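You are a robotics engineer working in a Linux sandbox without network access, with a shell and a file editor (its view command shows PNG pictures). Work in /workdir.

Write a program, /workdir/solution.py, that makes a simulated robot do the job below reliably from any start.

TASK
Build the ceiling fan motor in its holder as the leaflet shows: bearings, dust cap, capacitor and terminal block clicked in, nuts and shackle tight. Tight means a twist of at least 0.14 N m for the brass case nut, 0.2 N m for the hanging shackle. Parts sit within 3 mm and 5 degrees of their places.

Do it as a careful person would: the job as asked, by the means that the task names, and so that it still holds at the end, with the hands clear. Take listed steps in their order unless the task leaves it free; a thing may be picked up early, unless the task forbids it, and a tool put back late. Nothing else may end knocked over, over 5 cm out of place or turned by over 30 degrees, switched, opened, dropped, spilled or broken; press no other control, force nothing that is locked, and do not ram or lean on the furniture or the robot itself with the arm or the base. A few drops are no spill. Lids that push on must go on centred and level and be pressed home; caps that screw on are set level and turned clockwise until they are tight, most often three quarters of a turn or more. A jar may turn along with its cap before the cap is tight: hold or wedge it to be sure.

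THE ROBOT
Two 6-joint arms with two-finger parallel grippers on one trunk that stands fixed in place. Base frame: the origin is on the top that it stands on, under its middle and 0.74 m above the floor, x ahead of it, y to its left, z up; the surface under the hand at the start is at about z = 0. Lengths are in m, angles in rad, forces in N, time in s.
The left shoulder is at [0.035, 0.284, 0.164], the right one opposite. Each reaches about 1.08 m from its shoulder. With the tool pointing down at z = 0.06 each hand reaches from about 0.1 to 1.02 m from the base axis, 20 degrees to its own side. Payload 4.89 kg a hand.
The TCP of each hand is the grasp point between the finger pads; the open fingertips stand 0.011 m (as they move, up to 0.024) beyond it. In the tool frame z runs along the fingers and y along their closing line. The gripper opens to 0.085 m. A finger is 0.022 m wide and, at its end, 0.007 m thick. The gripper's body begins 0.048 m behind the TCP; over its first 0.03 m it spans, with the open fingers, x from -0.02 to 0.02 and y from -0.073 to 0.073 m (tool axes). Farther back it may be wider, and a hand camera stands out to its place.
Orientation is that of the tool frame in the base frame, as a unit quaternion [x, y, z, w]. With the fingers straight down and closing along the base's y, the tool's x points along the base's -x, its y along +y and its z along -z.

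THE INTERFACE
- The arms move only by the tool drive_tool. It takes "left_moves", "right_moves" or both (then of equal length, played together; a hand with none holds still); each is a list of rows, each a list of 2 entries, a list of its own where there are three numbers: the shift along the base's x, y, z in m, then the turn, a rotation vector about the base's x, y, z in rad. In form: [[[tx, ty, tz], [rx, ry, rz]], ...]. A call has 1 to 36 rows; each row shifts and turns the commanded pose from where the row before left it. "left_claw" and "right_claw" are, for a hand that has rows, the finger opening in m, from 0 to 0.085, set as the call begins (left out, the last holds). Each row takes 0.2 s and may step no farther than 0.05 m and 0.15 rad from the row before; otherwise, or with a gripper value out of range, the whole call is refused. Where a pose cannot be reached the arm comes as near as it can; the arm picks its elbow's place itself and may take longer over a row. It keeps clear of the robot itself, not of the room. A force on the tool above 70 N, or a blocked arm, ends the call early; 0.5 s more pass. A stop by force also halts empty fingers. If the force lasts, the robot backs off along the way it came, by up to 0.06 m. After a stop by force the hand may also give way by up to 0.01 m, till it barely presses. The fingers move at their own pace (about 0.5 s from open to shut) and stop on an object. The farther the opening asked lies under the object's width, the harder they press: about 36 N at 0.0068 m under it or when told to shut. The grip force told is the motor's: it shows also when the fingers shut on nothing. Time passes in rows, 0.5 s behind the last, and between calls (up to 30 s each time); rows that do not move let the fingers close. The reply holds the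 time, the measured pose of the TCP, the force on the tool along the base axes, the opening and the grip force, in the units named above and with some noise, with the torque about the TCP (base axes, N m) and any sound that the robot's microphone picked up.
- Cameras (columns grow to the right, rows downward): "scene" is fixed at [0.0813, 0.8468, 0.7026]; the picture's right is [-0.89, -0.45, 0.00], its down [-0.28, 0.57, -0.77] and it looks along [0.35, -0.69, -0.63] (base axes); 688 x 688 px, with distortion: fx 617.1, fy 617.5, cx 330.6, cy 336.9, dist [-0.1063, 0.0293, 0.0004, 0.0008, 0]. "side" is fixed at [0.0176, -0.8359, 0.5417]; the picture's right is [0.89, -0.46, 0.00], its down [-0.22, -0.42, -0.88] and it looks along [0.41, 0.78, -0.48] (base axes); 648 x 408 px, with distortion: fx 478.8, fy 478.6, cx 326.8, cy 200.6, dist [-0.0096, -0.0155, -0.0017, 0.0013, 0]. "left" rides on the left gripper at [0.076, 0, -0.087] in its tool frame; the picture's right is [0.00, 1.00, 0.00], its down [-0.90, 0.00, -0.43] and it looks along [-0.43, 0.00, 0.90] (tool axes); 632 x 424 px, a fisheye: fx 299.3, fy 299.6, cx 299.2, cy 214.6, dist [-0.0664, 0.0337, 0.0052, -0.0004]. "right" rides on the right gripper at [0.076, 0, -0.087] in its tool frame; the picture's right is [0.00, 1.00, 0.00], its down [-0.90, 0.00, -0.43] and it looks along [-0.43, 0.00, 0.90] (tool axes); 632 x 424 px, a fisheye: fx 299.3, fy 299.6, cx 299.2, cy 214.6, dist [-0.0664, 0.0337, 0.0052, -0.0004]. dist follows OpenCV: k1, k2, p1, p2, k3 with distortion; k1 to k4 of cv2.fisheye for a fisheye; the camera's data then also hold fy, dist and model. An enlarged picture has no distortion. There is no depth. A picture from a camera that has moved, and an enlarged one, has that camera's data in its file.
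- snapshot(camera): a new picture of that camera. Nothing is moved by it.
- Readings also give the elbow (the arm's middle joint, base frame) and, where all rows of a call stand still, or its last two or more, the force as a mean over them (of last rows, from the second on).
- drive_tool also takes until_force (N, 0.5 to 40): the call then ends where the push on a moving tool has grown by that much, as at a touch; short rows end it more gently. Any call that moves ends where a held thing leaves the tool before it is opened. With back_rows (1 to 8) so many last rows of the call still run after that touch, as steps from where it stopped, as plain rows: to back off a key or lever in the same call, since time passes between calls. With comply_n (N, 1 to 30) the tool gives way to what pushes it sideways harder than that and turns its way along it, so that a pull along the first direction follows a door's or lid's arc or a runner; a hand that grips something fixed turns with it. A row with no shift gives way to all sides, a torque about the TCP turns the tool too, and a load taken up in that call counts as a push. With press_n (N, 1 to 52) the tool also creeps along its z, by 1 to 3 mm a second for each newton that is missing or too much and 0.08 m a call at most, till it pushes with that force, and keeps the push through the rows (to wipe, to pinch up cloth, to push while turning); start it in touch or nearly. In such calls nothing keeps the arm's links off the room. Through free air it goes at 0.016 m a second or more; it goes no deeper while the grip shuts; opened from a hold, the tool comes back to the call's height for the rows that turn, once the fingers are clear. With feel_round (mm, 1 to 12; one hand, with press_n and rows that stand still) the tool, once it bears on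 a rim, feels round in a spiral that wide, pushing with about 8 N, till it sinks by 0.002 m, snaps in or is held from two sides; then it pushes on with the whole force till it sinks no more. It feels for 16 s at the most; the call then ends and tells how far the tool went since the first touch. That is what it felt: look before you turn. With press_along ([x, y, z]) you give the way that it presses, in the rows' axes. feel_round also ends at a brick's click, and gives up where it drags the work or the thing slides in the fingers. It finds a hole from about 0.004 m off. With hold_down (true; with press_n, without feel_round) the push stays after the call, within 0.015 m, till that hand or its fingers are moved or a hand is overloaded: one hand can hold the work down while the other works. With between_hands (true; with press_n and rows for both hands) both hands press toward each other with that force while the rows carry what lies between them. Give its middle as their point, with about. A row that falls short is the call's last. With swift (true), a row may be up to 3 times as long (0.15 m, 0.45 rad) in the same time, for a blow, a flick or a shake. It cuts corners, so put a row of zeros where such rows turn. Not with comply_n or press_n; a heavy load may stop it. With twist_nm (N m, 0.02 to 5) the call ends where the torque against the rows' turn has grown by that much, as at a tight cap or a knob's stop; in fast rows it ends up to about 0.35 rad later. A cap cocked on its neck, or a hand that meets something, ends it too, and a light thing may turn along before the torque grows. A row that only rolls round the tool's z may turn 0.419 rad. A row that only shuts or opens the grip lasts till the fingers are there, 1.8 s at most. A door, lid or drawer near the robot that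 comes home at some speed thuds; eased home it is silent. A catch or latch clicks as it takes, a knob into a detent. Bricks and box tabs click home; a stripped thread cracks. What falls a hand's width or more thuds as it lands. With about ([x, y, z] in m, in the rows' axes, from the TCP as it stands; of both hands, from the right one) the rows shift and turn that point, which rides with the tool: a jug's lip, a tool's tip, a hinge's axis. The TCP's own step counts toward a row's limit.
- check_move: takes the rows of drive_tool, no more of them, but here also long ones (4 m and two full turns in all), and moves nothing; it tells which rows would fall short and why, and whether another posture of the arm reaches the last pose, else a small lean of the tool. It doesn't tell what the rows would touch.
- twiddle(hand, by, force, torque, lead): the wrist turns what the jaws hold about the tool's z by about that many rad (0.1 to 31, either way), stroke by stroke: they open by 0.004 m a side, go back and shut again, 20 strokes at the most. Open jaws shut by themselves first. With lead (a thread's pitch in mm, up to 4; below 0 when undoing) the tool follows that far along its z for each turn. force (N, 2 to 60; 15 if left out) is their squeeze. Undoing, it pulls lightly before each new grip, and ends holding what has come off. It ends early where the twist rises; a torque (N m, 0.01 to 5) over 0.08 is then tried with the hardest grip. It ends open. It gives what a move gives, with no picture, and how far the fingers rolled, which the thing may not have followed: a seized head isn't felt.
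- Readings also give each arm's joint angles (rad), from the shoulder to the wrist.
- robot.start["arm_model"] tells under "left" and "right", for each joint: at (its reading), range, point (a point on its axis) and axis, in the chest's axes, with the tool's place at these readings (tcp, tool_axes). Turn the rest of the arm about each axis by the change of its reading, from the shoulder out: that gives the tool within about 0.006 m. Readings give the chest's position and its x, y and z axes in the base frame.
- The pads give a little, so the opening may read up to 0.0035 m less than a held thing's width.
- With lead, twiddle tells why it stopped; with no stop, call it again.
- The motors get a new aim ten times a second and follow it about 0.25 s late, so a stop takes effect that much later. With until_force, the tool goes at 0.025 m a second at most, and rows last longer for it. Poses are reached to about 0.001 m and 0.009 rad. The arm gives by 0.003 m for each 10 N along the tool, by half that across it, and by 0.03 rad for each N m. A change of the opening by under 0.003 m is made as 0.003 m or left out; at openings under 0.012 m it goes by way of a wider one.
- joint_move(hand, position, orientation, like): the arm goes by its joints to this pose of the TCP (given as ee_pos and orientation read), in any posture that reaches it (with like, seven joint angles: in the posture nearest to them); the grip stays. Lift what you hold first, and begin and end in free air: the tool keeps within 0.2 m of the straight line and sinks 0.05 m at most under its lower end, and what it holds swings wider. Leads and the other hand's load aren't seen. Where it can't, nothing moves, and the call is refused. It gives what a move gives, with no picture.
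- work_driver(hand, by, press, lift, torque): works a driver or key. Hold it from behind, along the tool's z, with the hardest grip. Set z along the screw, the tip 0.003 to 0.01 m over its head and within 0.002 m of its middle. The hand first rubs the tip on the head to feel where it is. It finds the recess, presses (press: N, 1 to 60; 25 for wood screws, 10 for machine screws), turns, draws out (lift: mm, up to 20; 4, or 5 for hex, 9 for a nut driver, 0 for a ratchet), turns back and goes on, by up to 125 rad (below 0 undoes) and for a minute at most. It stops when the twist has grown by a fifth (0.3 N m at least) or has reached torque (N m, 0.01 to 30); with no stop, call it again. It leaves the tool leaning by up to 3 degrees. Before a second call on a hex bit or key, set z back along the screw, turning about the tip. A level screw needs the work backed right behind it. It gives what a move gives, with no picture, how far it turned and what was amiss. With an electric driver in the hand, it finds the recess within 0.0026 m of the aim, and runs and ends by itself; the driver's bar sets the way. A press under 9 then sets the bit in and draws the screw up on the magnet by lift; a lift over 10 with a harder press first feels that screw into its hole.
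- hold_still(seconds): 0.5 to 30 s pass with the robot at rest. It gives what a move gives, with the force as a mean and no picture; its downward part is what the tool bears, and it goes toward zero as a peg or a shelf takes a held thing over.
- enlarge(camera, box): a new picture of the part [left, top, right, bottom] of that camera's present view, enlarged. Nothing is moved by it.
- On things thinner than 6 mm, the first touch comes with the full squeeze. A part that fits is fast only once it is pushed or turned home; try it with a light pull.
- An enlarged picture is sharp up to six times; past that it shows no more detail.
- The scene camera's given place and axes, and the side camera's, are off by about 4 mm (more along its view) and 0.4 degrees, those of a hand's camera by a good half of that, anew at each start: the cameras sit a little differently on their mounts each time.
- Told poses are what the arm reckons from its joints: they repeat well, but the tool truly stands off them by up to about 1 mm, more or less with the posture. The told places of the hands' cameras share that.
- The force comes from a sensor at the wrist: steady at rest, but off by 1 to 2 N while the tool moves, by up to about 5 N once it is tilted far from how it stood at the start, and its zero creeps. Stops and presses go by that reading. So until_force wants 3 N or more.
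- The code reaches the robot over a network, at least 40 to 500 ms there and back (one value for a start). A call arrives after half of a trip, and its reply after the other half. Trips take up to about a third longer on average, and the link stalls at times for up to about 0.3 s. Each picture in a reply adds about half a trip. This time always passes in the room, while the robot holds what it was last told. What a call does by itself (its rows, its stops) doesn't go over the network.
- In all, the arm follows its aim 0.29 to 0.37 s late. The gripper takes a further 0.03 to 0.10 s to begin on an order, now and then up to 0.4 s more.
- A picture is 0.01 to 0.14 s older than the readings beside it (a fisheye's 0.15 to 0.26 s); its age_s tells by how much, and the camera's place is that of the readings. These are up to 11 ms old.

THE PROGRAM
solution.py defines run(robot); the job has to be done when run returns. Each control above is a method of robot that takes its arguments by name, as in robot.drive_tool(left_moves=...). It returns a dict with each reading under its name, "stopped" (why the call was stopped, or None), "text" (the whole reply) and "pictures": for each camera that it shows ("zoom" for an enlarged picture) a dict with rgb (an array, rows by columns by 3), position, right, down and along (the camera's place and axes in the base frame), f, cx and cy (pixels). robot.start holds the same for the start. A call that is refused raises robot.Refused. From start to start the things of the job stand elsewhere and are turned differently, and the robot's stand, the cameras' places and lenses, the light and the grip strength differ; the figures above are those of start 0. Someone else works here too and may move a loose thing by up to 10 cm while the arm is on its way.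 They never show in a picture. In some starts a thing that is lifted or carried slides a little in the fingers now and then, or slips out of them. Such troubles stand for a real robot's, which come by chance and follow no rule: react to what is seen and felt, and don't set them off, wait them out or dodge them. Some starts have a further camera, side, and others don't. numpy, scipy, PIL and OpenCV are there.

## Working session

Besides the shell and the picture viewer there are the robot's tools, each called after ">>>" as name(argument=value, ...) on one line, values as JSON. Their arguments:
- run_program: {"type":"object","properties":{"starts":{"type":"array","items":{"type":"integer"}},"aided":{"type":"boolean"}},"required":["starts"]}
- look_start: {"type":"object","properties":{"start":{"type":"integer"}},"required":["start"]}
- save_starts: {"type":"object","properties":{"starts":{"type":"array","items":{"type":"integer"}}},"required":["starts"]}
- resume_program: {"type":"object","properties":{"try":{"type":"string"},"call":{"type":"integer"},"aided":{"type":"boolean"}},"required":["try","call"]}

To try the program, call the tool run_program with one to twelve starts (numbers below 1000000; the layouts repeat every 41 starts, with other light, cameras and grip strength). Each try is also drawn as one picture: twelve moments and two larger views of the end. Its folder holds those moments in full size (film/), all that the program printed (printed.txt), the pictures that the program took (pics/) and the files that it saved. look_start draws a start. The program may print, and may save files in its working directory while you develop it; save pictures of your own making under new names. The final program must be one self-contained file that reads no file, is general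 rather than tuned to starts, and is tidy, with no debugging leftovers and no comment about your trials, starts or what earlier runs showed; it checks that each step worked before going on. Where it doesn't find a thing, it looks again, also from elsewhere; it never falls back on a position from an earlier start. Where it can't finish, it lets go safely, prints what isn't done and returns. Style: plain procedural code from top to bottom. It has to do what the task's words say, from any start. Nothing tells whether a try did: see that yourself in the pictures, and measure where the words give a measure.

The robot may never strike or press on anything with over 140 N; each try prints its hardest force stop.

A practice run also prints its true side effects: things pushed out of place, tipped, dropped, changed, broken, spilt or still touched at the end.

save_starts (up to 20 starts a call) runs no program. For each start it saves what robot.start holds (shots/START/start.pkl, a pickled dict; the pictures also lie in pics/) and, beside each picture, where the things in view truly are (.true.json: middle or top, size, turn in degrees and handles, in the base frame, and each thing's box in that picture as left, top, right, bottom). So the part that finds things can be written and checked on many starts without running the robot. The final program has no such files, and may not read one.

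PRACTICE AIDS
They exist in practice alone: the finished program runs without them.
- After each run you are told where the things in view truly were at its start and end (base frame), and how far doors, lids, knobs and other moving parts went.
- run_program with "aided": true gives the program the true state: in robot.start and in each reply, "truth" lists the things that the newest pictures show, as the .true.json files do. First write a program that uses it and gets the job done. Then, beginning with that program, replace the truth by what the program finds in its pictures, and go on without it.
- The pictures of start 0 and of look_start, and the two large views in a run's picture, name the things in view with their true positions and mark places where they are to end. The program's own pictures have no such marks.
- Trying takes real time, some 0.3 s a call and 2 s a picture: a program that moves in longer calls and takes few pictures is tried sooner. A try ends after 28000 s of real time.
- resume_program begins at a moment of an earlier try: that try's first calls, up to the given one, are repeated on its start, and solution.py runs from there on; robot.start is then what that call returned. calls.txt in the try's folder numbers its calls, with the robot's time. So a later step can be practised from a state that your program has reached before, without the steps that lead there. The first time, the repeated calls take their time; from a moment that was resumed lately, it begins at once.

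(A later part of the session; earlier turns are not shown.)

```bash
cd /workdir && cat src/50_look.py
```

```text
# ---------------------------------------------------------------- looking round

SEARCH_ORDER = [['cover'], ['canopy'], ['stator'], ['rotor ring'], ['carrier plate'],
                ['blue bearing', 'red bearing', 'dust cap'], ['washer'],
                ['capacitor', 'shackle', 'terminal block', 'sleeve', 'spacer', 'nut']]
KEYED = ('cover', 'carrier plate', 'terminal block', 'shackle')
PIECE_OF = {'shaft': ('stator',), 'stud': ('case',), 'stud in washer': ('case', 'washer')}
REVERSIBLE = ('red bearing', 'blue bearing', 'spacer', 'sleeve', 'washer')


def begin(robot):
    W.clear()
    W.update(robot=robot, reading=robot.start, shapes=build_shapes(), things=[], held={}, bench={}, aim={}, lens={},
             pictured={}, misread={}, mount={}, offset={}, parked={}, last_seen=np.zeros(3), heard=False,
             misses=[], surroundings=np.array([[2., 0, 0]]), wall=1.)
    for hand in HANDS:
        W['misread'][hand], W['mount'][hand], W['offset'][hand], W['parked'][hand] = [], np.eye(4), np.zeros(3), None
        W['lens'][hand] = (robot.start if hand in robot.start['pictures'] else call('snapshot', camera=hand))['pictures'][hand]
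        note_camera(hand, W['lens'][hand])


def measure_bench(hand, pics):
    tone = np.vstack([tones(pic['rgb'][::4, ::4]).reshape(-1, 3) for pic in pics])
    W['bench'][hand] = np.median(tone[(tone[:, 1] > 0.1) & (tone[:, 2] > 0.1)], 0)
    for pic in pics:
        pic['layers'].clear()


def from_above(hand, x, y):
    """A wide picture of the bench round this place, in a list that is empty if the hand cannot get there."""
    leans = (0.35, 0.55, 0.15) if x < 0.33 else (0., 0.2, 0.4)
    poses = [view_pose(downward(np.pi + yaw, lean), np.array([x - 0.07 * (lean == 0), y, z]), 0, 0)
             for z in (0.41, 0.37) for yaw in (0, 0.5, -0.5) for lean in leans]
    return [photo(hand, (x, y, 0), 0.2)] if first_free(hand, poses) else []


def spot_case(hand):
    """Finds the case roughly."""
    for x, y in ((0.36, -0.03), (0.42, 0.1), (0.42, -0.15)):
        for pic in from_above(hand, x, y):
            measure_bench(hand, [pic])
            W.pop('case', None)
            for thing in find(['case'], [pic], []):
                if thing['score'] > 0.45:
                    return dict(thing, T=frame(thing['T'][:3, 3] * (1, 1, 0), rot(heading(thing['T'][:3, 0]) * UP)))
    raise Trouble('the case is nowhere to be seen')


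def find_holder():
    """Finds the case in its holder, and measures on it the cameras' mounts and how the two arms' readings differ."""
    cases = {}
    for hand in HANDS:
        make_way(hand, 1)
        W['case'] = spot_case(hand)
        W['surroundings'], W['wall'] = surroundings(), W['case']['T'][0, 3] + WALL
        middle, pics = W['case']['T'][:3, 3] + 0.03 * UP, []
        for height, yaw in ((0.21, 0), (0.1, 0), (0.1, 2.2), (0.1, -2.2), (0.21, -1.6), (0.21, 1.6)):
            if first_free(hand, [frame(middle + height * UP, downward(np.pi + yaw * share)) for share in (1, 0.8, 0.6, 0.4)]):
                pics.append(photo(hand, middle, 0.092))
        if len(pics) < 4:
            raise Trouble(f'the {hand} hand cannot get round the case')
        cases[hand] = measure_mount(hand, pics)
    middle = np.mean([T[:3, 3] for T in cases.values()], 0) * [1, 1, 0]
    for hand in HANDS:
        W['offset'][hand] = W['offset'][hand] + middle - cases[hand][:3, 3]
        W['aim'][hand] = shifted(W['aim'][hand], middle - cases[hand][:3, 3])
    W['case']['T'] = frame(middle, rot(np.mean([heading(T[:3, 0]) for T in cases.values()]) * UP))
    W['things'] = [W['case'], dict(kind='holder', T=W['case']['T'])]


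def survey_places(shift=0.):
    """Each hand's places for pictures from above that together show the whole bench."""
    x, y, _ = W['case']['T'][:3, 3]
    return [(hand, ahead + shift, y + columns[i] + shift * MIRROR[hand][1])
            for hand, columns in (('left', (0.05, 0.3)), ('right', (-0.17, -0.4)))
            for ahead, i in ((0.22, 0), (x + 0.15, 0), (x + 0.2, 1), (0.27, 1))]


def survey_pictures():
    pics = []
    for hand in HANDS[::-1]:
        make_way(hand, 1)
        taken = [pic for place in survey_places() if place[0] == hand for pic in from_above(*place)]
        measure_bench(hand, taken)
        pics += taken
    return pics


def note_stand(stator):
    """Notes the wooden stand that a stator hides beneath it."""
    W['things'] = [thing for thing in W['things'] if thing['kind'] != 'stand']
    W['things'].append(dict(kind='stand', T=frame(stator['T'][:3, 3] * (1, 1, 0))))


def add_found(wanted, pics):
    """Looks for the wanted kinds in the pictures and notes them as loose parts."""
    for group in SEARCH_ORDER:
        if group == ['washer'] and not known('tray'):
            washers = find(['washer'] * 2, pics, W['things'])
            W['things'] += find(['tray'], pics, W['things'] + washers) + find(['stand'], pics, W['things'])
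            if known('stator') and not known('stand'):
                note_stand(known('stator')[0])
        W['things'] += [dict(thing, loose=True) for thing in find([kind for kind in wanted if kind in group], pics, W['things'])]


def known(kind):
    return [thing for thing in W['things'] if thing['kind'] == kind]


def forget(thing):
    W['things'] = [other for other in W['things'] if other is not thing]


def screened(pic, thing):
    """The picture, with the other things that hide some of this one noted as its screens."""
    points, screens = thinned(cloud_of(thing), 60), pic['screens'][:1]
    for other in W['things']:
        near = norm(middle_of(other) - middle_of(thing)) < form_of(other)['size'] + form_of(thing)['size'] + 0.06
        if near and other is not thing and other['kind'] not in PIECE_OF.get(thing['kind'], ()):
            faces = moved(other['T'], form_of(other)['faces'])
            if hidden(pic['eye'], points + 0.001 * UP, faces).mean() > 0.03:
                screens = screens + [faces]
    return dict(pic, screens=screens)


def unobstructed(eye, thing):
    """The share of the thing that no other thing hides from there."""
    points, share = thinned(cloud_of(thing), 30) + 0.002 * UP, 1.
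    line = np.linspace(middle_of(thing), eye, 12)
    for other in W['things']:
        if other is not thing and norm(line - middle_of(other)).min() < form_of(other)['size'] + form_of(thing)['size']:
            share -= hidden(moved(inverse(other['T']), eye), moved(inverse(other['T']), points), form_of(other)['faces']).mean()
    return share


def hand_costs(point):
    """How far it goes against the grain to use each hand at this point."""
    return {hand: 3 * max(0., point[1] * MIRROR[hand][1] + 0.03) + 0.15 * (W['parked'][hand] is not None) for hand in HANDS}


def close_ups(thing, size):
    """Two pictures of the thing from near by, from directions that differ."""
    point, boxes, costs = middle_of(thing), hand_boxes(0.085), hand_costs(middle_of(thing))
    options = []
    for side, park, yaw in product(HANDS, range(len(PARKS)), np.arange(12) * np.pi / 6):
        away = abs(rotvec(downward(yaw) @ tool(side)[:3, :3].T)[2])
        away += 8 * abs(thing['T'][:3, 2] @ level(yaw + np.pi / 2)) ** 2 * (thing['kind'] == 'capacitor')
        cost = costs[side] + 0.3 * (W['parked'][OTHER[side]] != park) + 0.1 * away
        for lean, far in product((0, 0.3, 0.55, 0.8), (0, 0.07, 0.14)):
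            slants = (lean * 0.6 - 0.08, lean * 0.3 + 0.5)
            options += [(cost + lean + 12 * far + extra, side, park, yaw, lean, far, np.add(slants, shift))
                        for extra, shift in ((0, (0, 0)), (0.7, (0.3, 0.2)), (0.7, (0, -0.2)))]
    arounds = {(side, park): scene(side, park=park) for side in HANDS for park in range(len(PARKS))}
    best = (np.inf,)
    for cost, side, park, yaw, lean, far, slants in sorted(options, key=lambda option: option[0]):
        if cost > best[0]:
            break
        poses = [view_pose(downward(yaw, lean), point, 0.185 + 0.8 * size + far, slant) for slant in slants]
        around = arounds[side, park]
        if all(arm_room(side, T, boxes, around) is not None and room_at(T, boxes, around) > 0.02 for T in poses):
            cost += 2 * sum(1 - unobstructed(moved(T, CAMERA_AT), thing) for T in poses)
            best = min(best, (cost, side, park, poses), key=lambda item: item[0])
    if best[0] == np.inf:
        raise Trouble(f"no view of the {thing['kind']}")
    _, side, park, poses = best
    make_way(side, park)
    pics = []
    for T in poses:
        travel(side, T, claw=0.085)
        pics.append(photo(side, point, size))
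    return pics


def leaning_axes(kind):
    """All ways a part may lie or lean, some 15 degrees apart."""
    tips = [np.zeros(3)] + [level(a * 2 * np.pi / n) * angle for angle, n in ((0.27, 6), (0.55, 12), (0.8, 12)) for a in range(n)]
    kept, round_part = [], kind not in ('shackle', 'terminal block')
    for tip in tips if round_part else tips[:7]:
        for way, period, _ in KINDS[kind][3][:None if round_part else 1]:
            for R in rest_axes(way, period):
                R = rot(tip) @ R
                nearest = max((abs(R[:, 2] @ K[:, 2]) if kind in REVERSIBLE else R[:, 2] @ K[:, 2] for K in kept), default=0)
                if not round_part or nearest < 0.975:
                    kept.append(R)
    return kept


def best_pose(kind, axes, middle, pics, reach, tries):
    """The best match in the pictures of a part with one of these axes, round the middle: (score, pose)."""
    form = W['shapes'][kind]
    poses = [frame(middle - R @ form['middle'], R) for R in axes]
    best = (-1, None)
    for _, T in search(form, poses, pics, reach, 0.8 * MM, np.arange(-14, 15, 2) * MM)[:tries]:
        T = search(form, [T], pics, 2 * MM, 0.5 * MM, np.arange(-3, 4) * MM)[0][1]
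        T = fit(form, T, pics, (2, 2, 2, 6, 6, 6), reaches=(1.5, 1, 0.7, 0.5, 0.35, 0.25))
        best = max(best, (match(form, T, pics), T), key=lambda item: item[0])
    return best


def lay_flat(thing, pics):
    """Puts a part that was measured as lying nearly flat on something exactly so."""
    form, T = form_of(thing), thing['T']
    ups = [rot(way)[2] * sign for way, _, _ in KINDS[thing['kind']][3] for sign in (1, -1)]
    if thing['kind'] not in KEYED and len(ups) > 2:
        ups.append(unit(T[2, :3] * (1, 1, 0)))
    up = max(ups, key=lambda up: up @ T[2, :3])
    if up @ T[2, :3] > np.cos(0.07):
        T = turned(T, swing(T[:3, :3] @ up, UP), middle_of(thing))
        low = (form['cloud'] @ up).min() + T[2, 3]
        others = [other for other in W['things'] if other is not thing]
        drop = min((z - low for z in supports(middle_of(thing), others)), key=abs)
        T = shifted(T, drop * UP * (abs(drop) < 0.0025))
        thing['T'] = fit(form, T, pics, (1, 1, 0.02, 0.02, 0.02, 2), reaches=(0.7, 0.5, 0.35, 0.25))


def turned_to_marks(marks, T, pics, span):
    """The pose turned about its own axis, by up to span degrees, to where the pictures show its holes or studs."""
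    form = W['shapes'][marks]
    poses = [T @ frame(R=rot(angle * UP)) for angle in np.radians(np.arange(-span, span + 0.1, 0.5))]
    T = max(poses, key=lambda T: sum(match_map(form, T, pic, shrink_for(pic, T, 0.7 * MM), 0)[0, 0] for pic in pics))
    return fit(form, T, pics, (0.01, 0.01, 0.01, 0.01, 0.01, 1), T[:3, :3], reaches=(0.7, 0.5, 0.35))


def red_end_first(T, pics):
    """The capacitor's pose, or that pose end for end, whichever has its red end where the pictures show it."""
    form = W['shapes']['capacitor']

    def merit(T):
        redness = 0
        for pic in pics:
            uv, paint, area = painted(form, T, pic, 2000)
            red = paint == list(PAINTS).index('copper')
            if red.any():
                redness += slide_sum(layer(pic, 1, 'copper'), uv[red], area[red, None], 1, 0)[0, 0] - 0.5 * area[red].sum()
        return match(form, T, pics) + redness / (20 * MM) ** 2

    return max((T, fit(form, T @ frame(38 * MM * UP, rot(ON_HEAD)), pics, (1, 1, 1, 2, 2, 2))), key=merit)


def inspect(thing):
    """Measures a loose part's pose, and its kind, from near by. Tells whether it was there."""
    kind, middle, small = thing['kind'], middle_of(thing), form_of(thing)['size'] < 0.04
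    pics = close_ups(thing, form_of(thing)['size'] + 0.016)
    pics = [screened(pic, thing) if small else pic for pic in pics]
    axes = [rot([0, 0, yaw]) @ thing['T'][:3, :3] for yaw in (0, -0.15, 0.15)]
    score, T = best_pose(kind, axes, middle, pics, 0.01, 2)
    if score < 0.72 and small:
        for other in ('nut', 'spacer') if kind in ('nut', 'spacer') else (kind,):
            rival = best_pose(other, leaning_axes(other), middle, pics, 0.012, 6)
            if rival[0] > score + 0.02:
                (score, T), kind = rival, other
    if score < 0.42:
        return False
    if kind != thing['kind']:
        doubles = [other for other in W['things'] if other.get('loose') and other['kind'] == kind and not other.get('sure')]
        if doubles:
            min(doubles, key=lambda other: other['score'])['kind'] = thing['kind']
    thing.update(kind=kind, T=red_end_first(T, pics) if kind == 'capacitor' else T, score=score, sure=True)
    lay_flat(thing, pics)
    if kind == 'cover':
        thing['T'] = turned_to_marks('holes', thing['T'], pics, 60)
    if kind == 'stator' and ON_STAND / 2 < thing['T'][2, 3] < 2 * ON_STAND and tilt_of(thing['T']) < 0.1:
        note_stand(thing)
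    for tray in known('tray') if kind == 'washer' else ():
        across, _, height = moved(inverse(tray['T']), middle_of(thing)) / MM - (RAIL, 0, 0)
        tray['T'] = tray['T'] @ frame((across * MM * (abs(across) < 8 and height > 18), 0, 0))
    return True


def look_near(thing, spot):
    """Forgets where a part was that has dropped or been moved, and looks for it round the spot."""
    forget(thing)
    W['last_seen'], hand = spot, min(HANDS, key=hand_costs(spot).get)
    make_way(hand, 1)
    pics = from_above(hand, max(spot[0], 0.22), spot[1])
    for found in find([thing['kind']], pics, W['things']) if pics else ():
        log('found near', found['kind'], round(found['score'], 2), mm(middle_of(found)))
        W['things'] += [dict(found, loose=True, chosen=1)] * (found['score'] > 0.42)


def confirmed(thing, kind):
    """Inspects a part, and looks for it if it is not there. Tells whether it is there and of this kind."""
    if not inspect(thing):
        look_near(thing, middle_of(thing))
        return False
    return thing['kind'] == kind


def locate(kind):
    """A loose part of this kind, measured from near by. If none is where it was, the bench is searched again."""
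    for _ in range(4):
        loose = [thing for thing in known(kind) if thing.get('loose')]
        if loose:
            thing = max(loose, key=lambda thing: thing['score'] + (thing['T'][2, 2] > 0.95) + thing.get('chosen', 0))
            if confirmed(thing, kind):
                return thing
    phantoms, near = [], W['last_seen']
    for shift in (0, 0.06):
        pics = []
        places = sorted(survey_places(shift), key=lambda place: norm(near[:2] - place[1:]))
        for hand, x, y in places:
            make_way(hand, 1)
            pics += from_above(hand, x, y)
            last = (hand, x, y) == places[-1]
            for _ in range(3 if last else 1):
                for thing in find([kind], pics if last else pics[-1:], W['things'] + phantoms):
                    log('found again', kind, round(thing['score'], 2), mm(middle_of(thing)))
                    if last or thing['score'] > 0.5:
                        phantoms.append(dict(thing))
                        W['things'].append(thing)
                        thing['loose'] = True
                        if not inspect(thing):
                            forget(thing)
                        elif thing['kind'] == kind:
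                            return thing
    raise Lost(f'the {kind} cannot be found')
```

```bash
cd /workdir && cat src/60_grip.py src/70_handle.py
```

```text
# ---------------------------------------------------------------- choosing a grip

# Of each part, in mm: half its width at the grip, the stretch of its height that the pads may touch and how low they
# may reach as it is fitted. Then in degrees the least, the best and the greatest lean of the hand for fitting it.
GRIPS = {'red bearing': (16, 0, 10, 5, (-30, 10, 50)),
         'rotor ring': (6.2, 3, 17, 9, (-30, 0, 30)),
         'stator': (4.9, 116, 148, 100, (-50, 0, 50)),
         'spacer': (10.7, 0, 14, 3, (-60, 40, 60)),
         'cover': (22, 25, 36.5, 26.5, (30, 40, 60)),
         'washer': (8, 0, 2, -4.5, (-20, 0, 30)),
         'nut': (9.9, 16, 28, 14, (0, 0, 0)),
         'blue bearing': (17.5, 0, 11, 5, (20, 40, 60)),
         'dust cap': (25, 0, 11, 1.5, (20, 40, 60)),
         'carrier plate': (9.4, 11, 27.8, 11.5, (0, 30, 60)),
         'terminal block': (15, 0, 11.5, 6, (-40, 0, 40)),
         'capacitor': (12.6, 18, 38, 18, (-50, 0, 50)),
         'sleeve': (9.4, 8, 27, 8, (0, 30, 60)),
         'canopy': (14.8, 56, 68, 57.5, (0, 30, 50)),
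         'shackle': (16.2, 32, 53, 28, (0, 0, 0))}
FINGER_ROOM = 0.004
STEEPEST = np.radians(62)


def stations(kind, T):
    """Where the part can be gripped: a frame whose y is the closing line, the width, and the length along z to touch."""
    half, low, high = np.array(GRIPS[kind][:3]) * MM
    middle, found = (low + high) / 2 * UP, []
    for yaw in range(0, 360, 90 if kind in ('terminal block', 'shackle') else 15):
        R = rot(np.radians(yaw) * UP)
        width = {'terminal block': 0.0154, 'shackle': 0.0266}.get(kind, 2 * half) if yaw % 180 else 2 * half
        for out in (0.0537, -0.0537) if kind == 'rotor ring' else (0,):
            found.append((frame(middle + out * R[:, 1], R), width, high - low))
    if abs(T[2, 2]) < 0.5 and kind in ('nut', 'spacer', 'sleeve', 'capacitor', 'shackle'):
        length, up = W['shapes'][kind]['height'], unit(T[2, :3] * [1, 1, 0])
        found += [(frame(length / 2 * UP, np.c_[cross(way, up), way, up]), length, 0.01) for way in (UP, -UP)]
    return found


def seat_pads(S, width, length, lean, floors, aside):
    """The tool's pose on the part that gives the pads the best touch at a station, and the length of that touch.

    floors: planes (normal, height) in the part's frame that the pads stay above. aside: where on the pads it lies."""
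    R, tip = S[:3, :3] @ downward(0, lean), finger_reach(width)
    x, z = (grid.ravel() * MM for grid in np.meshgrid([aside / MM] if aside else np.arange(-12, 12.1), np.arange(-15, 40, 0.5)))
    corners = box_corners(hand_boxes(width + 2 * FINGER_ROOM, width)[:2]).reshape(-1, 3)
    along = np.linspace(-0.5, 0.5, 25) * length
    across, depth = x[:, None] + along * np.sin(lean), tip - z[:, None] + along * np.cos(lean)
    touching = (abs(across) < 0.0095) * (depth > 0.0025) * (depth < 0.0355)
    for normal, height in floors:
        n = normal @ R
        touching *= ((corners @ n).min() - x * n[0] - z * n[2] + normal @ S[:3, 3] > height - 1e-5)[:, None]
    firm = length * np.mean(touching * np.minimum(1, 0.3 + depth / 0.008), 1)
    i = np.argmax((firm - 0.2 * abs(x) + 0.02 * z + 1) * (firm > 0))
    return frame(S[:3, 3] - R @ (x[i], 0, z[i]), R), length * touching[i].mean()


def grips_on(thing, fitting, thorough):
    """Grips on the part as it lies, each with a cost. With fitting, only those with which it can be fitted.

    With thorough, also those that take it with the pads' edges or high up."""
    kind, grips = thing['kind'], []
    floor, (least, best, most) = GRIPS[kind][3] * MM, GRIPS[kind][4]
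    ground = cloud_of(thing)[:, 2].min() + (floor if kind == 'washer' else 0.0015)
    rises, asides = ((0, 0.005, 0.0115), (0, -0.005, 0.005, -0.008, 0.008)) if thorough else ((0, 0.005), (0,))
    if kind == 'washer':
        rises, asides = (0,), (-0.004,)
    flipped = turned(thing['T'], thing['T'][:3, 0] * np.pi, middle_of(thing))
    for T in (thing['T'], flipped) if kind in REVERSIBLE else (thing['T'],):
        seats = {}
        for S, width, length in stations(kind, T):
            slope, lengthwise = abs(T[2, :3] @ S[:3, 1]), S[2, 2] < 0.9
            for lean in range(least, most + 1, 10) if fitting else range(-170, 181, 10):
                steep = np.pi - tilt_of(T[:3, :3] @ S[:3, :3] @ downward(0, np.radians(lean)))
                if steep > STEEPEST or slope > 0.6 or (fitting and (lengthwise or (kind == 'shackle' and width > 0.03))):
                    continue
                for rise, aside in product(rises, asides):
                    floors = [(T[2, :3], ground + rise - T[2, 3])]
                    floors += [(UP, floor if fitting else 0.0015)] * (abs(lean) < 62 and not lengthwise)
                    key = (lean, rise, aside, width, *np.round(T[2, :3] @ S[:3, :3], 2))
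                    if key not in seats:
                        G, touch = seat_pads(S, width, length, np.radians(lean), floors, aside)
                        seats[key] = inverse(S) @ G, touch
                    G, touch = seats[key]
                    if touch > min(0.002, 0.4 * length) and not (grips and np.allclose(grips[-1]['G'], S @ G)):
                        cost = 0.3 * steep ** 2 + 2 * slope + 20 * rise + 30 * abs(aside) + 0.004 / (touch + 0.002)
                        grips.append(dict(cost=cost + 0.01 * abs(lean - best) * fitting, T=T, S=S, G=S @ G, width=width, lean=lean))
    return grips


def boxes_for(grip):
    return hand_boxes(grip['width'] + 2 * FINGER_ROOM, grip['width'])


def hover_height(thing, T, width):
    """How far the hand has to rise from its grip for the fingertips to be well above the part."""
    tips = moved(T, box_corners(hand_boxes(width)[:2]))[..., 2].min()
    return max(cloud_of(thing)[:, 2].max() - tips + 0.012, 0.03)


def crowding(room):
    """The cost of having so little room."""
    return np.inf if room < 0.0007 else 0.0015 / room


def hand_cost(T, boxes, around):
    """The cost, for its lack of room, of the hand's coming straight down to this pose."""
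    cost = 0
    for z in (0, 0.012, 0.03):
        if cost < np.inf:
            cost = max(cost, crowding(room_at(shifted(T, z * UP), boxes, around, most=0.01)))
    return cost


def arm_fits(hand, T, boxes, around, rise):
    """Tells whether the arm can take this pose, rise from it, and still has a little room to roll."""
    rooms = (arm_room(hand, shifted(T, z * UP), boxes, around) for z in {0, rise / 2, rise})
    return all(room is not None for room in rooms) and abs(joints_for(hand, T)[5]) < JOINT_HIGH[5] - 0.12


def best_goal(hand, grip, goals, around):
    """Of the (cost, pose) goals for the part the one that suits this grip best: (cost, pose of the tool)."""
    boxes, options, best = boxes_for(grip), [], (np.inf, None)
    for cost, goal in goals:
        T = goal @ grip['G']
        q = joints_for(hand, T)
        if q is not None:
            options.append((cost + 0.1 * abs(q[5]) + 0.1 * abs(q[4] - np.pi / 2), T))
    for cost, T in sorted(options, key=lambda option: option[0]):
        if cost + crowding(0.008) < best[0]:
            cost += hand_cost(T, boxes, around)
            if cost < best[0] and arm_fits(hand, T, boxes, around, 0.09):
                best = (cost, T)
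    return best


def misses_like(T):
    """How often a grip with about this pose of the tool has gone wrong."""
    return sum(norm((T - M)[:3, 3]) < 0.02 and T[:3, 2] @ M[:3, 2] > 0.9 and abs(T[:3, 1] @ M[:3, 1]) > 0.85 for M in W['misses'])


def plan_grip(thing, goals_for, fitting, thorough=False):
    """The best hand and grip to take the part from where it lies to one of its goals; None if there is none."""
    arounds = {(hand, park): scene(hand, [thing], park) for hand in HANDS for park in range(len(PARKS))}
    own, costs = np.float32(thinned(form_of(thing)['cloud'], 1500).T), hand_costs(middle_of(thing))
    options = [(grip['cost'] + missed + costs[hand] + 0.3 * (W['parked'][OTHER[hand]] != park), hand, park, grip)
               for grip in grips_on(thing, fitting, thorough) for missed in [misses_like(grip['T'] @ grip['G'])]
               for hand, park in arounds]
    ends, best = {}, dict(cost=np.inf)
    for cost, hand, park, grip in sorted(options, key=lambda option: option[0]):
        G, T, boxes, around = grip['G'], grip['T'] @ grip['G'], boxes_for(grip), arounds[hand, park]
        key = (hand, park, *np.round(np.r_[inverse(G)[:3, 3] * 10, G[2, :3], G[0, :3] * (thing['kind'] in KEYED)], 3))
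        if cost + grip.get('crowding', 0.15) + ends.get(key, (0.3,))[0] >= best['cost']:
            continue
        if 'crowding' not in grip:
            nearly_shut = hand_boxes(grip['width'] + 2 * FINGER_ROOM, grip['width'] + 0.003)
            grip['crowding'] = hand_cost(T, boxes, around) if hand_gap(G, nearly_shut, own, 0.002) > 0.0005 else np.inf
        cost += grip['crowding']
        if cost < best['cost'] and arm_fits(hand, T, boxes, around, hover_height(thing, T, grip['width'])):
            if key not in ends:
                ends[key] = best_goal(hand, grip, goals_for(hand, grip, around), around)
            if cost + ends[key][0] < best['cost']:
                best = dict(grip, hand=hand, park=park, goal=ends[key][1] @ inverse(G), cost=cost + ends[key][0])
    return best if 'hand' in best else None


def free_spots(thing):
    """For each hand the places on the bench with the most room for setting the part down."""
    tree, spots = cKDTree(scene('right', [thing])['points'][:2].T), {}
    grid = np.array([(x, y, 0) for x in np.arange(0.2, 0.63, 0.015) for y in np.arange(-0.5, 0.45, 0.015)])
    grid = grid[[within_reach('part', spot + (0.06, 0, 0)) and within_reach('part', spot - (0, 0.05, 0)) for spot in grid]]
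    room = tree.query(grid[:, :2])[0] - form_of(thing)['size']
    for hand in HANDS:
        reach = norm((grid * MIRROR[hand] - SHOULDER)[:, :2])
        cost = (0.015 / np.clip(room, 1e-4, 0.06) + 5 * np.maximum(0, abs(reach - 0.48) - 0.12) + 0.5 * norm(grid - middle_of(thing))
                + 3 * np.maximum(0, (grid * MIRROR[hand])[:, 1] - 0.1))
        spots[hand] = []
        for i in np.argsort(cost):
            if len(spots[hand]) < 3 and room[i] > 0.012 and all(norm(grid[i] - spot) > 0.06 for _, spot in spots[hand]):
                spots[hand].append((cost[i], grid[i]))
    return spots


def plan_move(thing):
    """A plan to set the part down at a free place: upright, or else on its side so that it can be stood up next."""
    kind, spots, boxes = thing['kind'], free_spots(thing), hand_boxes(0.04)
    places = {}
    for hand in HANDS:
        around = scene(hand, [thing], 0)
        places[hand] = [(cost, spot, R) for cost, spot in spots[hand] for R in rest_axes(UPRIGHT, 360, 30)]
        for cost, spot, R in list(places[hand]) if len(KINDS[kind][3]) > 1 else ():
            T = frame(spot + R @ (0.025, 0, 0.025), R @ downward(0, -0.6))
            if hand_cost(T, boxes, around) < 0.2 and arm_fits(hand, T, boxes, around, 0.05) and norm(spot - middle_of(thing)) > 0.02:
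                places[hand] += [(cost + 3, spot, R @ rot(ON_SIDE) @ rot(turn * UP)) for turn in (0, np.pi)]

    def goals_for(hand, grip, around):
        S = grip['S'][:3, :3]
        roll = rot(-heading(S[:, 0] if S[2, 2] > 0.9 else S[:, 2]) * UP)
        return [(cost, resting(kind, R @ roll, spot)) for cost, spot, R in places[hand]
                if (R @ roll @ grip['G'][:3, :3])[2, 2] < -np.cos(STEEPEST) and abs(R[2] @ roll @ S[:, 1]) < 0.1]

    return plan_grip(thing, goals_for, False) or plan_grip(thing, goals_for, False, True)


# ---------------------------------------------------------------- picking up and setting down

def lower(hand, T, force=5, step=0.002):
    """Lowers the tool to the pose, or till it meets something. Tells how far above the pose it has ended."""
    glide(hand, T, step, until_force=force)
    return tool(hand)[2, 3] - T[2, 3]


def rise(hand, height, **options):
    return glide(hand, shifted(W['aim'][hand], height * UP), 0.012, **options)


def set_fingers(hand, width):
    drive(hand, [], claw=width, wait=4)


def shut_on(hand, kind, width):
    """Grips a part: a washer gently, lest it flips, and the rubber sleeve so lightly that it stays round."""
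    if kind == 'sleeve':
        for squeeze in (0.0012, 0.0016, 0.002):
            set_fingers(hand, width + FINGER_ROOM)
            set_fingers(hand, width - squeeze)
            log('sleeve', mm(squeeze), mm(opening(hand)), grip_force(hand))
            if grip_force(hand) > 1.8:
                break
    else:
        for claw in (0.0175, 0.0135) if kind == 'washer' else (0,):
            set_fingers(hand, claw)


def gripping(hand, kind, width, give):
    """Tells whether the fingers stand on a part of this width, or of up to give less."""
    return -give < opening(hand) - width < 0.0028 and (grip_force(hand) > 4 or kind == 'sleeve')


def holding(hand):
    """Makes sure that the part is still between the fingers."""
    thing = W['held'][hand]
    if thing['slipped'] or not gripping(hand, thing['kind'], thing['width'], 0.0025):
        raise Missing(f"the {thing['kind']} has left the fingers")


def look_again(hand, thing):
    """Makes sure, from just above it, that the part still lies as it was measured."""
    form = form_of(thing)
    pics = [screened(photo(hand, middle_of(thing), form['size'] + 0.01), thing)]
    here, best = (fit(form, T, pics, (1, 1, 0.2, 0.3, 0.3, 2), reaches=(1, 0.7, 0.5, 0.35))
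                  for T in (thing['T'], search(form, [thing['T']], pics, 0.008, 0.5 * MM)[0][1]))
    scores = [match(form, T, pics, alone=False) for T in (here, best)]
    log('hover', thing['kind'], pics[0].get('name'), np.round(scores, 2), 'here', mm(here[:3, 3] - thing['T'][:3, 3]), deg(rotvec(here[:3, :3] @ thing['T'][:3, :3].T)), 'best', mm(best[:3, 3] - thing['T'][:3, 3]))
    T = best if scores[1] > scores[0] + 0.12 else here
    if max(scores) < 0.3 or apart(T, thing['T'])[0] > 0.0035:
        raise Missing(f"the {thing['kind']} has been moved")
    thing['T'] = T


def pick_up(thing, plan):
    hand, wide = plan['hand'], plan['width'] + 2 * FINGER_ROOM
    thing['T'] = plan['T']
    height = hover_height(thing, thing['T'] @ plan['G'], plan['width'])
    make_way(hand, plan['park'])
    W['misses'].append(thing['T'] @ plan['G'])
    travel(hand, shifted(thing['T'] @ plan['G'], height * UP), claw=wide, wait=2)
    look_again(hand, thing)
    grasp = thing['T'] @ plan['G']
    heights = [height, *np.arange(height - 0.002, 0.01, -0.004), 0.008, 0.006, 0.004, 0.002, 0]
    if drive(hand, [shifted(grasp, z * UP) for z in heights], until_force=6) and apart(tool(hand), grasp)[0] > 0.002:
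        rise(hand, height)
        raise Missing(f"the fingers met something at the {thing['kind']}")
    settle(hand, grasp)
    off = moved(inverse(tool(hand)), grasp[:3, 3])
    shut_on(hand, thing['kind'], plan['width'])
    log('gripped', mm(off), 'width', mm(opening(hand)), mm(plan['width']), W['reading'][hand + '_grasp_force'], force_on(hand))
    if not gripping(hand, thing['kind'], plan['width'], 0.007):
        set_fingers(hand, wide)
        rise(hand, height)
        raise Missing(f"the fingers missed the {thing['kind']}")
    W['misses'].pop()
    thing.update(grip=shifted(inverse(plan['G']), 0.5 * off * (1, 0, 1)), width=opening(hand), wide=wide, slipped=False)
    W['held'][hand] = thing
    rise(hand, 0.045, wait=1)
    holding(hand)


def look_in_hand(hand):
    """Measures how the part sits in the fingers, also where it has slid or turned in them."""
    thing = W['held'][hand]
    holding(hand)
    form, T, closing = form_of(thing), tool(hand) @ thing['grip'], tool(hand)[:3, 1]
    middle = moved(T, form['middle'])
    pics = [photo(hand, middle, form['size'] + 0.012)]
    ray = unit(middle - pics[0]['eye'])
    axes = np.c_[unit(cross(closing, ray)), closing, unit(ray - closing * (ray @ closing))]
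    large, reaches = form['size'] > 0.04, (1.5, 1, 0.7, 0.5, 0.35, 0.25)
    F = fit(form, T, pics, (1, 2, 0.3 if large else 0.03, 0.3, 0.5 if large else 0.1, 0.3), axes, reaches)
    poses = [shifted(turned(T, angle * closing, middle), -drop * UP)
             for angle in np.radians(np.arange(-30, 31, 3)) for drop in (-0.003, 0, 0.003, 0.006, 0.01)]
    slid = max((fit(form, S, pics, (2, 2, 1 if large else 0.2, 1, 3, 1), axes, reaches)
                for _, S in search(form, poses, pics, 0.003, 0.5 * MM)[:8]), key=lambda S: evidence(form, S, pics))
    for name, S in (('in hand', F), ('  slid', slid)):
        log(name, pics[0]['name'], round(match(form, T, pics), 2), round(match(form, S, pics), 2), round(evidence(form, S, pics)), mm((moved(S, form['middle']) - middle) @ tool(hand)[:3, :3]), deg(rotvec(S[:3, :3] @ T[:3, :3].T) @ tool(hand)[:3, :3]))
    if match(form, slid, pics) > match(form, F, pics) + 0.1 and evidence(form, slid, pics) > 1.3 * evidence(form, F, pics):
        F = slid
    if thing['kind'] == 'sleeve' and match(form, F, pics) < 0.3:
        thing['slipped'] = True
        holding(hand)
    if thing['kind'] == 'cover':
        F = turned_to_marks('holes', F, pics, 5)
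    thing['grip'] = inverse(tool(hand)) @ F


def carrying(hand, T):
    """The pose of the tool that puts the part it holds at this pose."""
    return T @ inverse(W['held'][hand]['grip'])


def let_go(hand):
    """Opens the fingers and notes where the part is."""
    thing = W['held'].pop(hand)
    thing['T'] = tool(hand) @ thing['grip']
    set_fingers(hand, thing['wide'])
    return thing


def set_down(hand, T):
    travel(hand, carrying(hand, shifted(T, 0.03 * UP)))
    look_in_hand(hand)
    if lower(hand, carrying(hand, shifted(T, 0.006 * UP)), 5, 0.003) > 0.002:
        W['things'].append(dict(kind='lump', T=frame(moved(T, form_of(W['held'][hand])['middle']) * (1, 1, 0))))
        raise Trouble('something lies in the way')
    short = lower(hand, carrying(hand, shifted(T, -0.004 * UP)), 3.5, 0.001)
    log('set down', mm(short - 0.004))
    thing = let_go(hand)
    thing.update(T=T, sure=False)
    rise(hand, hover_height(thing, tool(hand), thing['wide']))
```

```bash
cd /workdir && cat dev/hooks.py dev/go.py dev/e31.py dev/e32.py dev/lib.py dev/sub.py dev/lg.sh
```

```text
# ======== dev hooks
import glob, pickle, time, os, sys, traceback, json
DEV = dict(n=0, calls=0, t0=time.time(), pics=[])
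def log(*a):
    with open('log.txt', 'a') as f: print(f"[{DEV['calls']} {W['reading'].get('clock',0):.0f}s]", *a, file=f)
def mm(v): return (np.asarray(v) * 1000).round(1).tolist()
def deg(v): return np.degrees(v).round(1).tolist()
_call, _photo = call, photo
def call(name, **a):
    DEV['calls'] += 1
    r = _call(name, **a)
    DEV['last'] = r
    if r.get('stopped') and 'as much as was asked' not in r['stopped'] or name in ('twiddle',) or any(k in a for k in ('press_n',)) or 'thud' in r['text'] or 'sound' in r['text'] or 'heard' in r['text']:
        h = 'left' if 'left_moves' in a or a.get('hand') == 'left' else 'right'
        log('  ', name, {k: v for k, v in a.items() if 'moves' not in k}, '->', [l[:170] for l in r['text'].split('\n') if not l.startswith(('left_', 'right_', 'chest', 'clock', 'left joints', 'right joints'))],
            mm(r[h + '_ee_pos']), 'F', r[h + '_ft_force'], 'M', r[h + '_torque'], 'w', r[h + '_width'])
    if 'truth' in r:
        for t in r['truth']: DEV.setdefault('truth', {})[t['name']] = t
    return r
def photo(hand, point, size):
    aim = W['aim'][hand]; pic = _photo(hand, point, size); open('track.txt', 'a').write(f"{DEV['n'] + 1} {hand} {mm(tool(hand)[:3, 3] - aim[:3, 3])} {mm(rotvec(tool(hand)[:3, :3] @ aim[:3, :3].T))}\n"); DEV['n'] += 1; pic['name'] = n = f"p{DEV['n']:03d}"
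    cv2.imwrite(n + '.jpg', pic['rgb'][:, :, ::-1], [cv2.IMWRITE_JPEG_QUALITY, 97])
    pickle.dump(dict({k: v for k, v in pic.items() if k not in ('rgb', 'layers')}, tool=tool(hand), width=opening(hand), bench=dict(W['bench']), call=DEV['calls']), open(n + '.pkl', 'wb'))
    return pic
def checkpoint(name):
    if DEV.get('nocheck'): return
    pickle.dump(dict(W={k: v for k, v in W.items() if k not in ('robot', 'shapes', 'reading')}, calls=DEV['calls'], n=DEV['n'], clock=W['reading']['clock'], ee=W['reading']['right_ee_pos']), open(f"state_{DEV['calls']:04d}_{name}.pkl", 'wb'))
    log('== checkpoint', name, f"real {time.time()-DEV['t0']:.0f}s cpu {time.process_time():.0f}s")
def restore(robot, f=None):
    if f is None:
        for f in sorted(glob.glob('/workdir/runs/*_start' + os.getcwd().split('_start')[-1] + '/state_*.pkl'))[::-1]:
            s = pickle.load(open(f, 'rb'))
            if abs(s.get('clock', -9) - robot.start['clock']) < 2.5 and norm(np.array(s['ee']) - robot.start['right_ee_pos']) < 0.002: break
        else: raise SystemExit('no checkpoint at clock %s' % robot.start['clock'])
    s = pickle.load(open(f, 'rb')); W.clear(); W.update(s['W'], robot=robot, reading=robot.start, shapes=build_shapes()); DEV.update(calls=s['calls'], n=s['n'])
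    W['pictured'] = {}; W.setdefault('heard', False); W.setdefault('misread', {'right': [np.array([-.0008, .0006, -.0002])], 'left': [np.array([.0007, .0001, .0002])]})
KINDNAME = {'bright rotor ring': 'rotor ring', 'rewound stator': 'stator', 'brass spacer': 'spacer', 'small copper-brown cover': 'cover', 'case washer': 'washer', 'blue carrier plate': 'carrier plate', 'black rubber sleeve': 'sleeve', 'copper-brown canopy': 'canopy', 'red-sealed bearing': 'red bearing', 'brass case nut': 'nut', 'blue-sealed bearing': 'blue bearing', 'steel dust cap': 'dust cap', 'white can capacitor': 'capacitor', 'terminal block': 'terminal block', 'hanging shackle': 'shackle'}
def true_off(thing):
    c = [np.array(t.get('middle', t.get('centre'))) - middle_of(thing) for t in DEV['last'].get('truth', DEV.get('truths', [])) if KINDNAME.get(t['name']) == thing['kind']]
    return 'true-est ' + str(mm(min(c, key=norm))) if c else ''
_call2 = call
def call(name, **a):
    r = _call2(name, **a)
    if r.get('truth'): DEV['truths'] = r['truth']
    return r
_inspect, _measure = inspect, measure
def inspect(thing):
    k, m = thing['kind'], middle_of(thing); ok = _inspect(thing)
    log('inspect', k, '->', thing['kind'] if ok else 'NOT THERE', f"p{DEV['n'] - 1:03d}", round(thing['score'], 2), mm(middle_of(thing)), 'moved', round(1000 * norm(middle_of(thing) - m), 1), 'tilt', deg(tilt_of(thing['T'])), true_off(thing))
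    return ok
def measure(thing, pics, rises=(0,)):
    s = _measure(thing, pics, rises)
    if true_off(thing): log('   ', true_off(thing))
    return s
def guarded(step):
    def f(*a):
        try: return step(*a)
        except (Trouble, Lost): raise
        except Exception:
            log('BUG', traceback.format_exc()); raise Trouble('bug')
    return f
def run(robot):
    try:
        if robot.start['clock'] > 5: restore(robot)
        else:
            begin(robot); persist(3, guarded(survey))
            log('things', [(t['kind'], round(t.get('score', 0), 2), mm(middle_of(t))) for t in W['things']])
            log('survey lacks', [k for i, k in enumerate(PARTS) if sum(t['kind'] == k for t in W['things']) <= PARTS[:i].count(k)])
            checkpoint('survey')
        DEV['lenient'] = LENIENT
        for kind in unfitted():
            try:
                try: persist(3, guarded(fit_part), kind)
                except Lost:
                    persist(2, guarded(survey_again)); log('things', [(t['kind'], round(t.get('score', 0), 2), mm(middle_of(t))) for t in W['things'] if t.get('loose')])
                    persist(2, guarded(fit_part), kind)
                checkpoint(kind.split()[0])
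            except (Lost, Trouble) as e:
                log('GAVE UP', kind, e)
                if kind in ('stator', 'cover', 'carrier plate', 'canopy'): break
        log('unfitted', unfitted())
        persist(2, withdraw); log('END')
    except Exception:
        log('FATAL', traceback.format_exc())
LENIENT = True
def run(robot):
    try:
        restore(robot)
        thing = W['held']['right']
        make_fast('right', thing)
        log('verdict', step_back('right', thing))
        withdraw()
    except Exception:
        log('FATAL', traceback.format_exc())
def both(tag):
    r = W['reading']
    log(tag, 'R', mm(tool('right')[:3, 3]), r['right_ft_force'], r['right_torque'], mm(opening('right')), 'L', mm(tool('left')[:3, 3]), r['left_ft_force'], r['left_torque'], mm(opening('left')))
_call3 = call
def call(name, **a):
    r = _call3(name, **a)
    if 'pop' in r['text']: DEV['pop'] = True
    return r
def run(robot):
    try:
        restore(robot)
        sh = W['held']['right']
        rise('right', 0.03)
        travel('right', carrying('right', shifted(sh['plan']['T'], 0.03 * UP)))
        lower('right', carrying('right', shifted(sh['plan']['T'], -0.003 * UP)), 4, 0.002); let_go('right'); rise('right', 0.06)
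        for hand in ('right', 'left', 'right'):
            if DEV.get('pop'): break
            make_way(hand, 1)
            away = hold_canopy(hand); both('pressed')
            for i in range(2):
                if DEV.get('pop'): break
                drive(hand, [shifted(W['aim'][hand], -0.001 * UP)], wait=2); both('deeper')
            rise(hand, 0.02); glide(hand, away)
        log('POP', DEV.get('pop'))
        c = fitted('canopy')[0]; plan = c['plan']; hand = plan['hand']
        pick_up(c, dict(plan, T=c['T'])); rise(hand, 0.055)
        travel(hand, carrying(hand, shifted(plan['T'], 0.03 * UP)))
        lower(hand, carrying(hand, shifted(plan['T'], -0.003 * UP)), 4, 0.002); let_go(hand); rise(hand, 0.06)
        for kind in ('capacitor', 'terminal block'):
            t = fitted(kind)[0]; hand = t['plan']['hand']
            make_way(hand, t['plan']['park']); P = lookouts(hand, t['hold'])
            log(kind, verdict(t, pictures_from(hand, P[::2], t)))
            travel(hand, P[1], claw=t['wide']); W['heard'] = False
            press_home(hand, t, t['T'], 42); rise(hand, 0.08)
        if not DEV.get('pop'):
            hand = 'right'; make_way(hand, 1)
            T = frame((0.3665, -0.1195 - 0.022, 0.19), downward(np.pi))
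            travel(hand, shifted(T, 0.03 * UP), claw=0.); glide(hand, T, 0.005, until_force=5, wait=3); both('beside')
            glide(hand, shifted(T, (0, 0.02, 0)), 0.001, until_force=3); both('touch')
            for i in range(12):
                drive(hand, [shifted(W['aim'][hand], (0, 0.0008, 0))], wait=2); both('push')
                if DEV.get('pop'): break
    except Exception:
        log('FATAL', traceback.format_exc())
import os; os.environ["OPENBLAS_NUM_THREADS"]="1"; import cv2; cv2.setNumThreads(1)
import glob, json, time, os, sys, pickle
for f in sorted(glob.glob('/workdir/src/*.py')): exec(compile(open(f).read(), f, 'exec'))
W['shapes']=SH=build_shapes(); W['bench']={}
def load(f,hand=None):
    c=json.load(open(f[:-4]+'.json')); rgb=np.ascontiguousarray(cv2.imread(f)[:,:,::-1])
    hand=hand or ('left' if 'left' in f else 'right')
    return dict(rgb=rgb,eye=np.array(c['position']),axes=np.array([c['right'],c['down'],c['along']]),f=c['f'],centre=np.array([c['cx'],c['cy']]),screens=[],layers={},hand=hand,name=f)
def overlay(form,T,pic,size=420,crop=True):
    _,uv,n,l=outline(form,T,pic,3000)
    c=project(pic,moved(T,form['middle'])); r=form['size']*1.15*pic['f']/norm(moved(T,form['middle'])-pic['eye'])
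    if not crop: c=np.array([316,316.]); r=316
    k=size/2/r; im=cv2.warpAffine(pic['rgb'][:,:,::-1].copy(),np.array([[k,0,size/2-k*c[0]],[0,k,size/2-k*c[1]]]),(size,size),flags=2)
    im=(255*(im/255.)**.75).astype(np.uint8)
    for p in (uv-c)*k+size/2: cv2.circle(im,(int(p[0]*8),int(p[1]*8)),6,(0,255,0),-1,cv2.LINE_AA,3)
    return im
def sheet(ims,cols):
    ims=list(ims)
    while len(ims)%cols: ims.append(0*ims[0])
    cv2.imwrite('/workdir/dev/m.png',np.vstack([np.hstack(ims[i:i+cols]) for i in range(0,len(ims),cols)]))
def label(im,t): cv2.putText(im,t,(2,12),0,.42,(0,255,255),1); return im
sys.path.insert(0,'/workdir/dev')
from truth import truth
NAMES={'bright rotor ring':'rotor ring','rewound stator':'stator','brass spacer':'spacer','small copper-brown cover':'cover','case washer':'washer','blue carrier plate':'carrier plate','black rubber sleeve':'sleeve','copper-brown canopy':'canopy','red-sealed bearing':'red bearing','brass case nut':'nut','blue-sealed bearing':'blue bearing','steel dust cap':'dust cap'}
def survey_dir(s): return '/workdir/runs/007_start0' if s==0 else f'/workdir/runs/008_start{s}'
def lp(d,n):
    p=pickle.load(open(f'{d}/p{n:03d}.pkl','rb')); p['rgb']=np.ascontiguousarray(cv2.imread(f'{d}/p{n:03d}.jpg')[:,:,::-1]); p['layers']={}; W['bench'].update(p['bench']); return p
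def state(d,name=''):
    s=pickle.load(open(sorted(glob.glob(f'{d}/state_*{name}*.pkl'))[-1],'rb')); W.update(s['W']); return s
def mm(v): return (np.asarray(v)*1000).round(1).tolist()
def deg(v): return np.degrees(v).round(1).tolist()
def sub(f,a,b,n=1):
    f='/workdir/src/'+f if '/' not in f else f
    s=open(f).read(); assert s.count(a)==n,(f,a,s.count(a)); open(f,'w').write(s.replace(a,b))
def between(f,a,b,new):
    f='/workdir/src/'+f if '/' not in f else f
    s=open(f).read(); i=s.index(a); j=s.index(b,i) if b else len(s); open(f,'w').write(s[:i]+new+s[j:])
#!/bin/bash
# lg.sh dir from to [width]: log lines between two call numbers
awk -v a=$2 -v b=$3 '{n=substr($1,2)+0} /^\[/ && n>=a && n<=b' /workdir/runs/$1/log.txt | grep -v "checkpoint\|   slid" | sed 's/; the commanded pose is now the measured one//; s/drive_tool //; s/, /,/g' | cut -c1-${4:-190}
```

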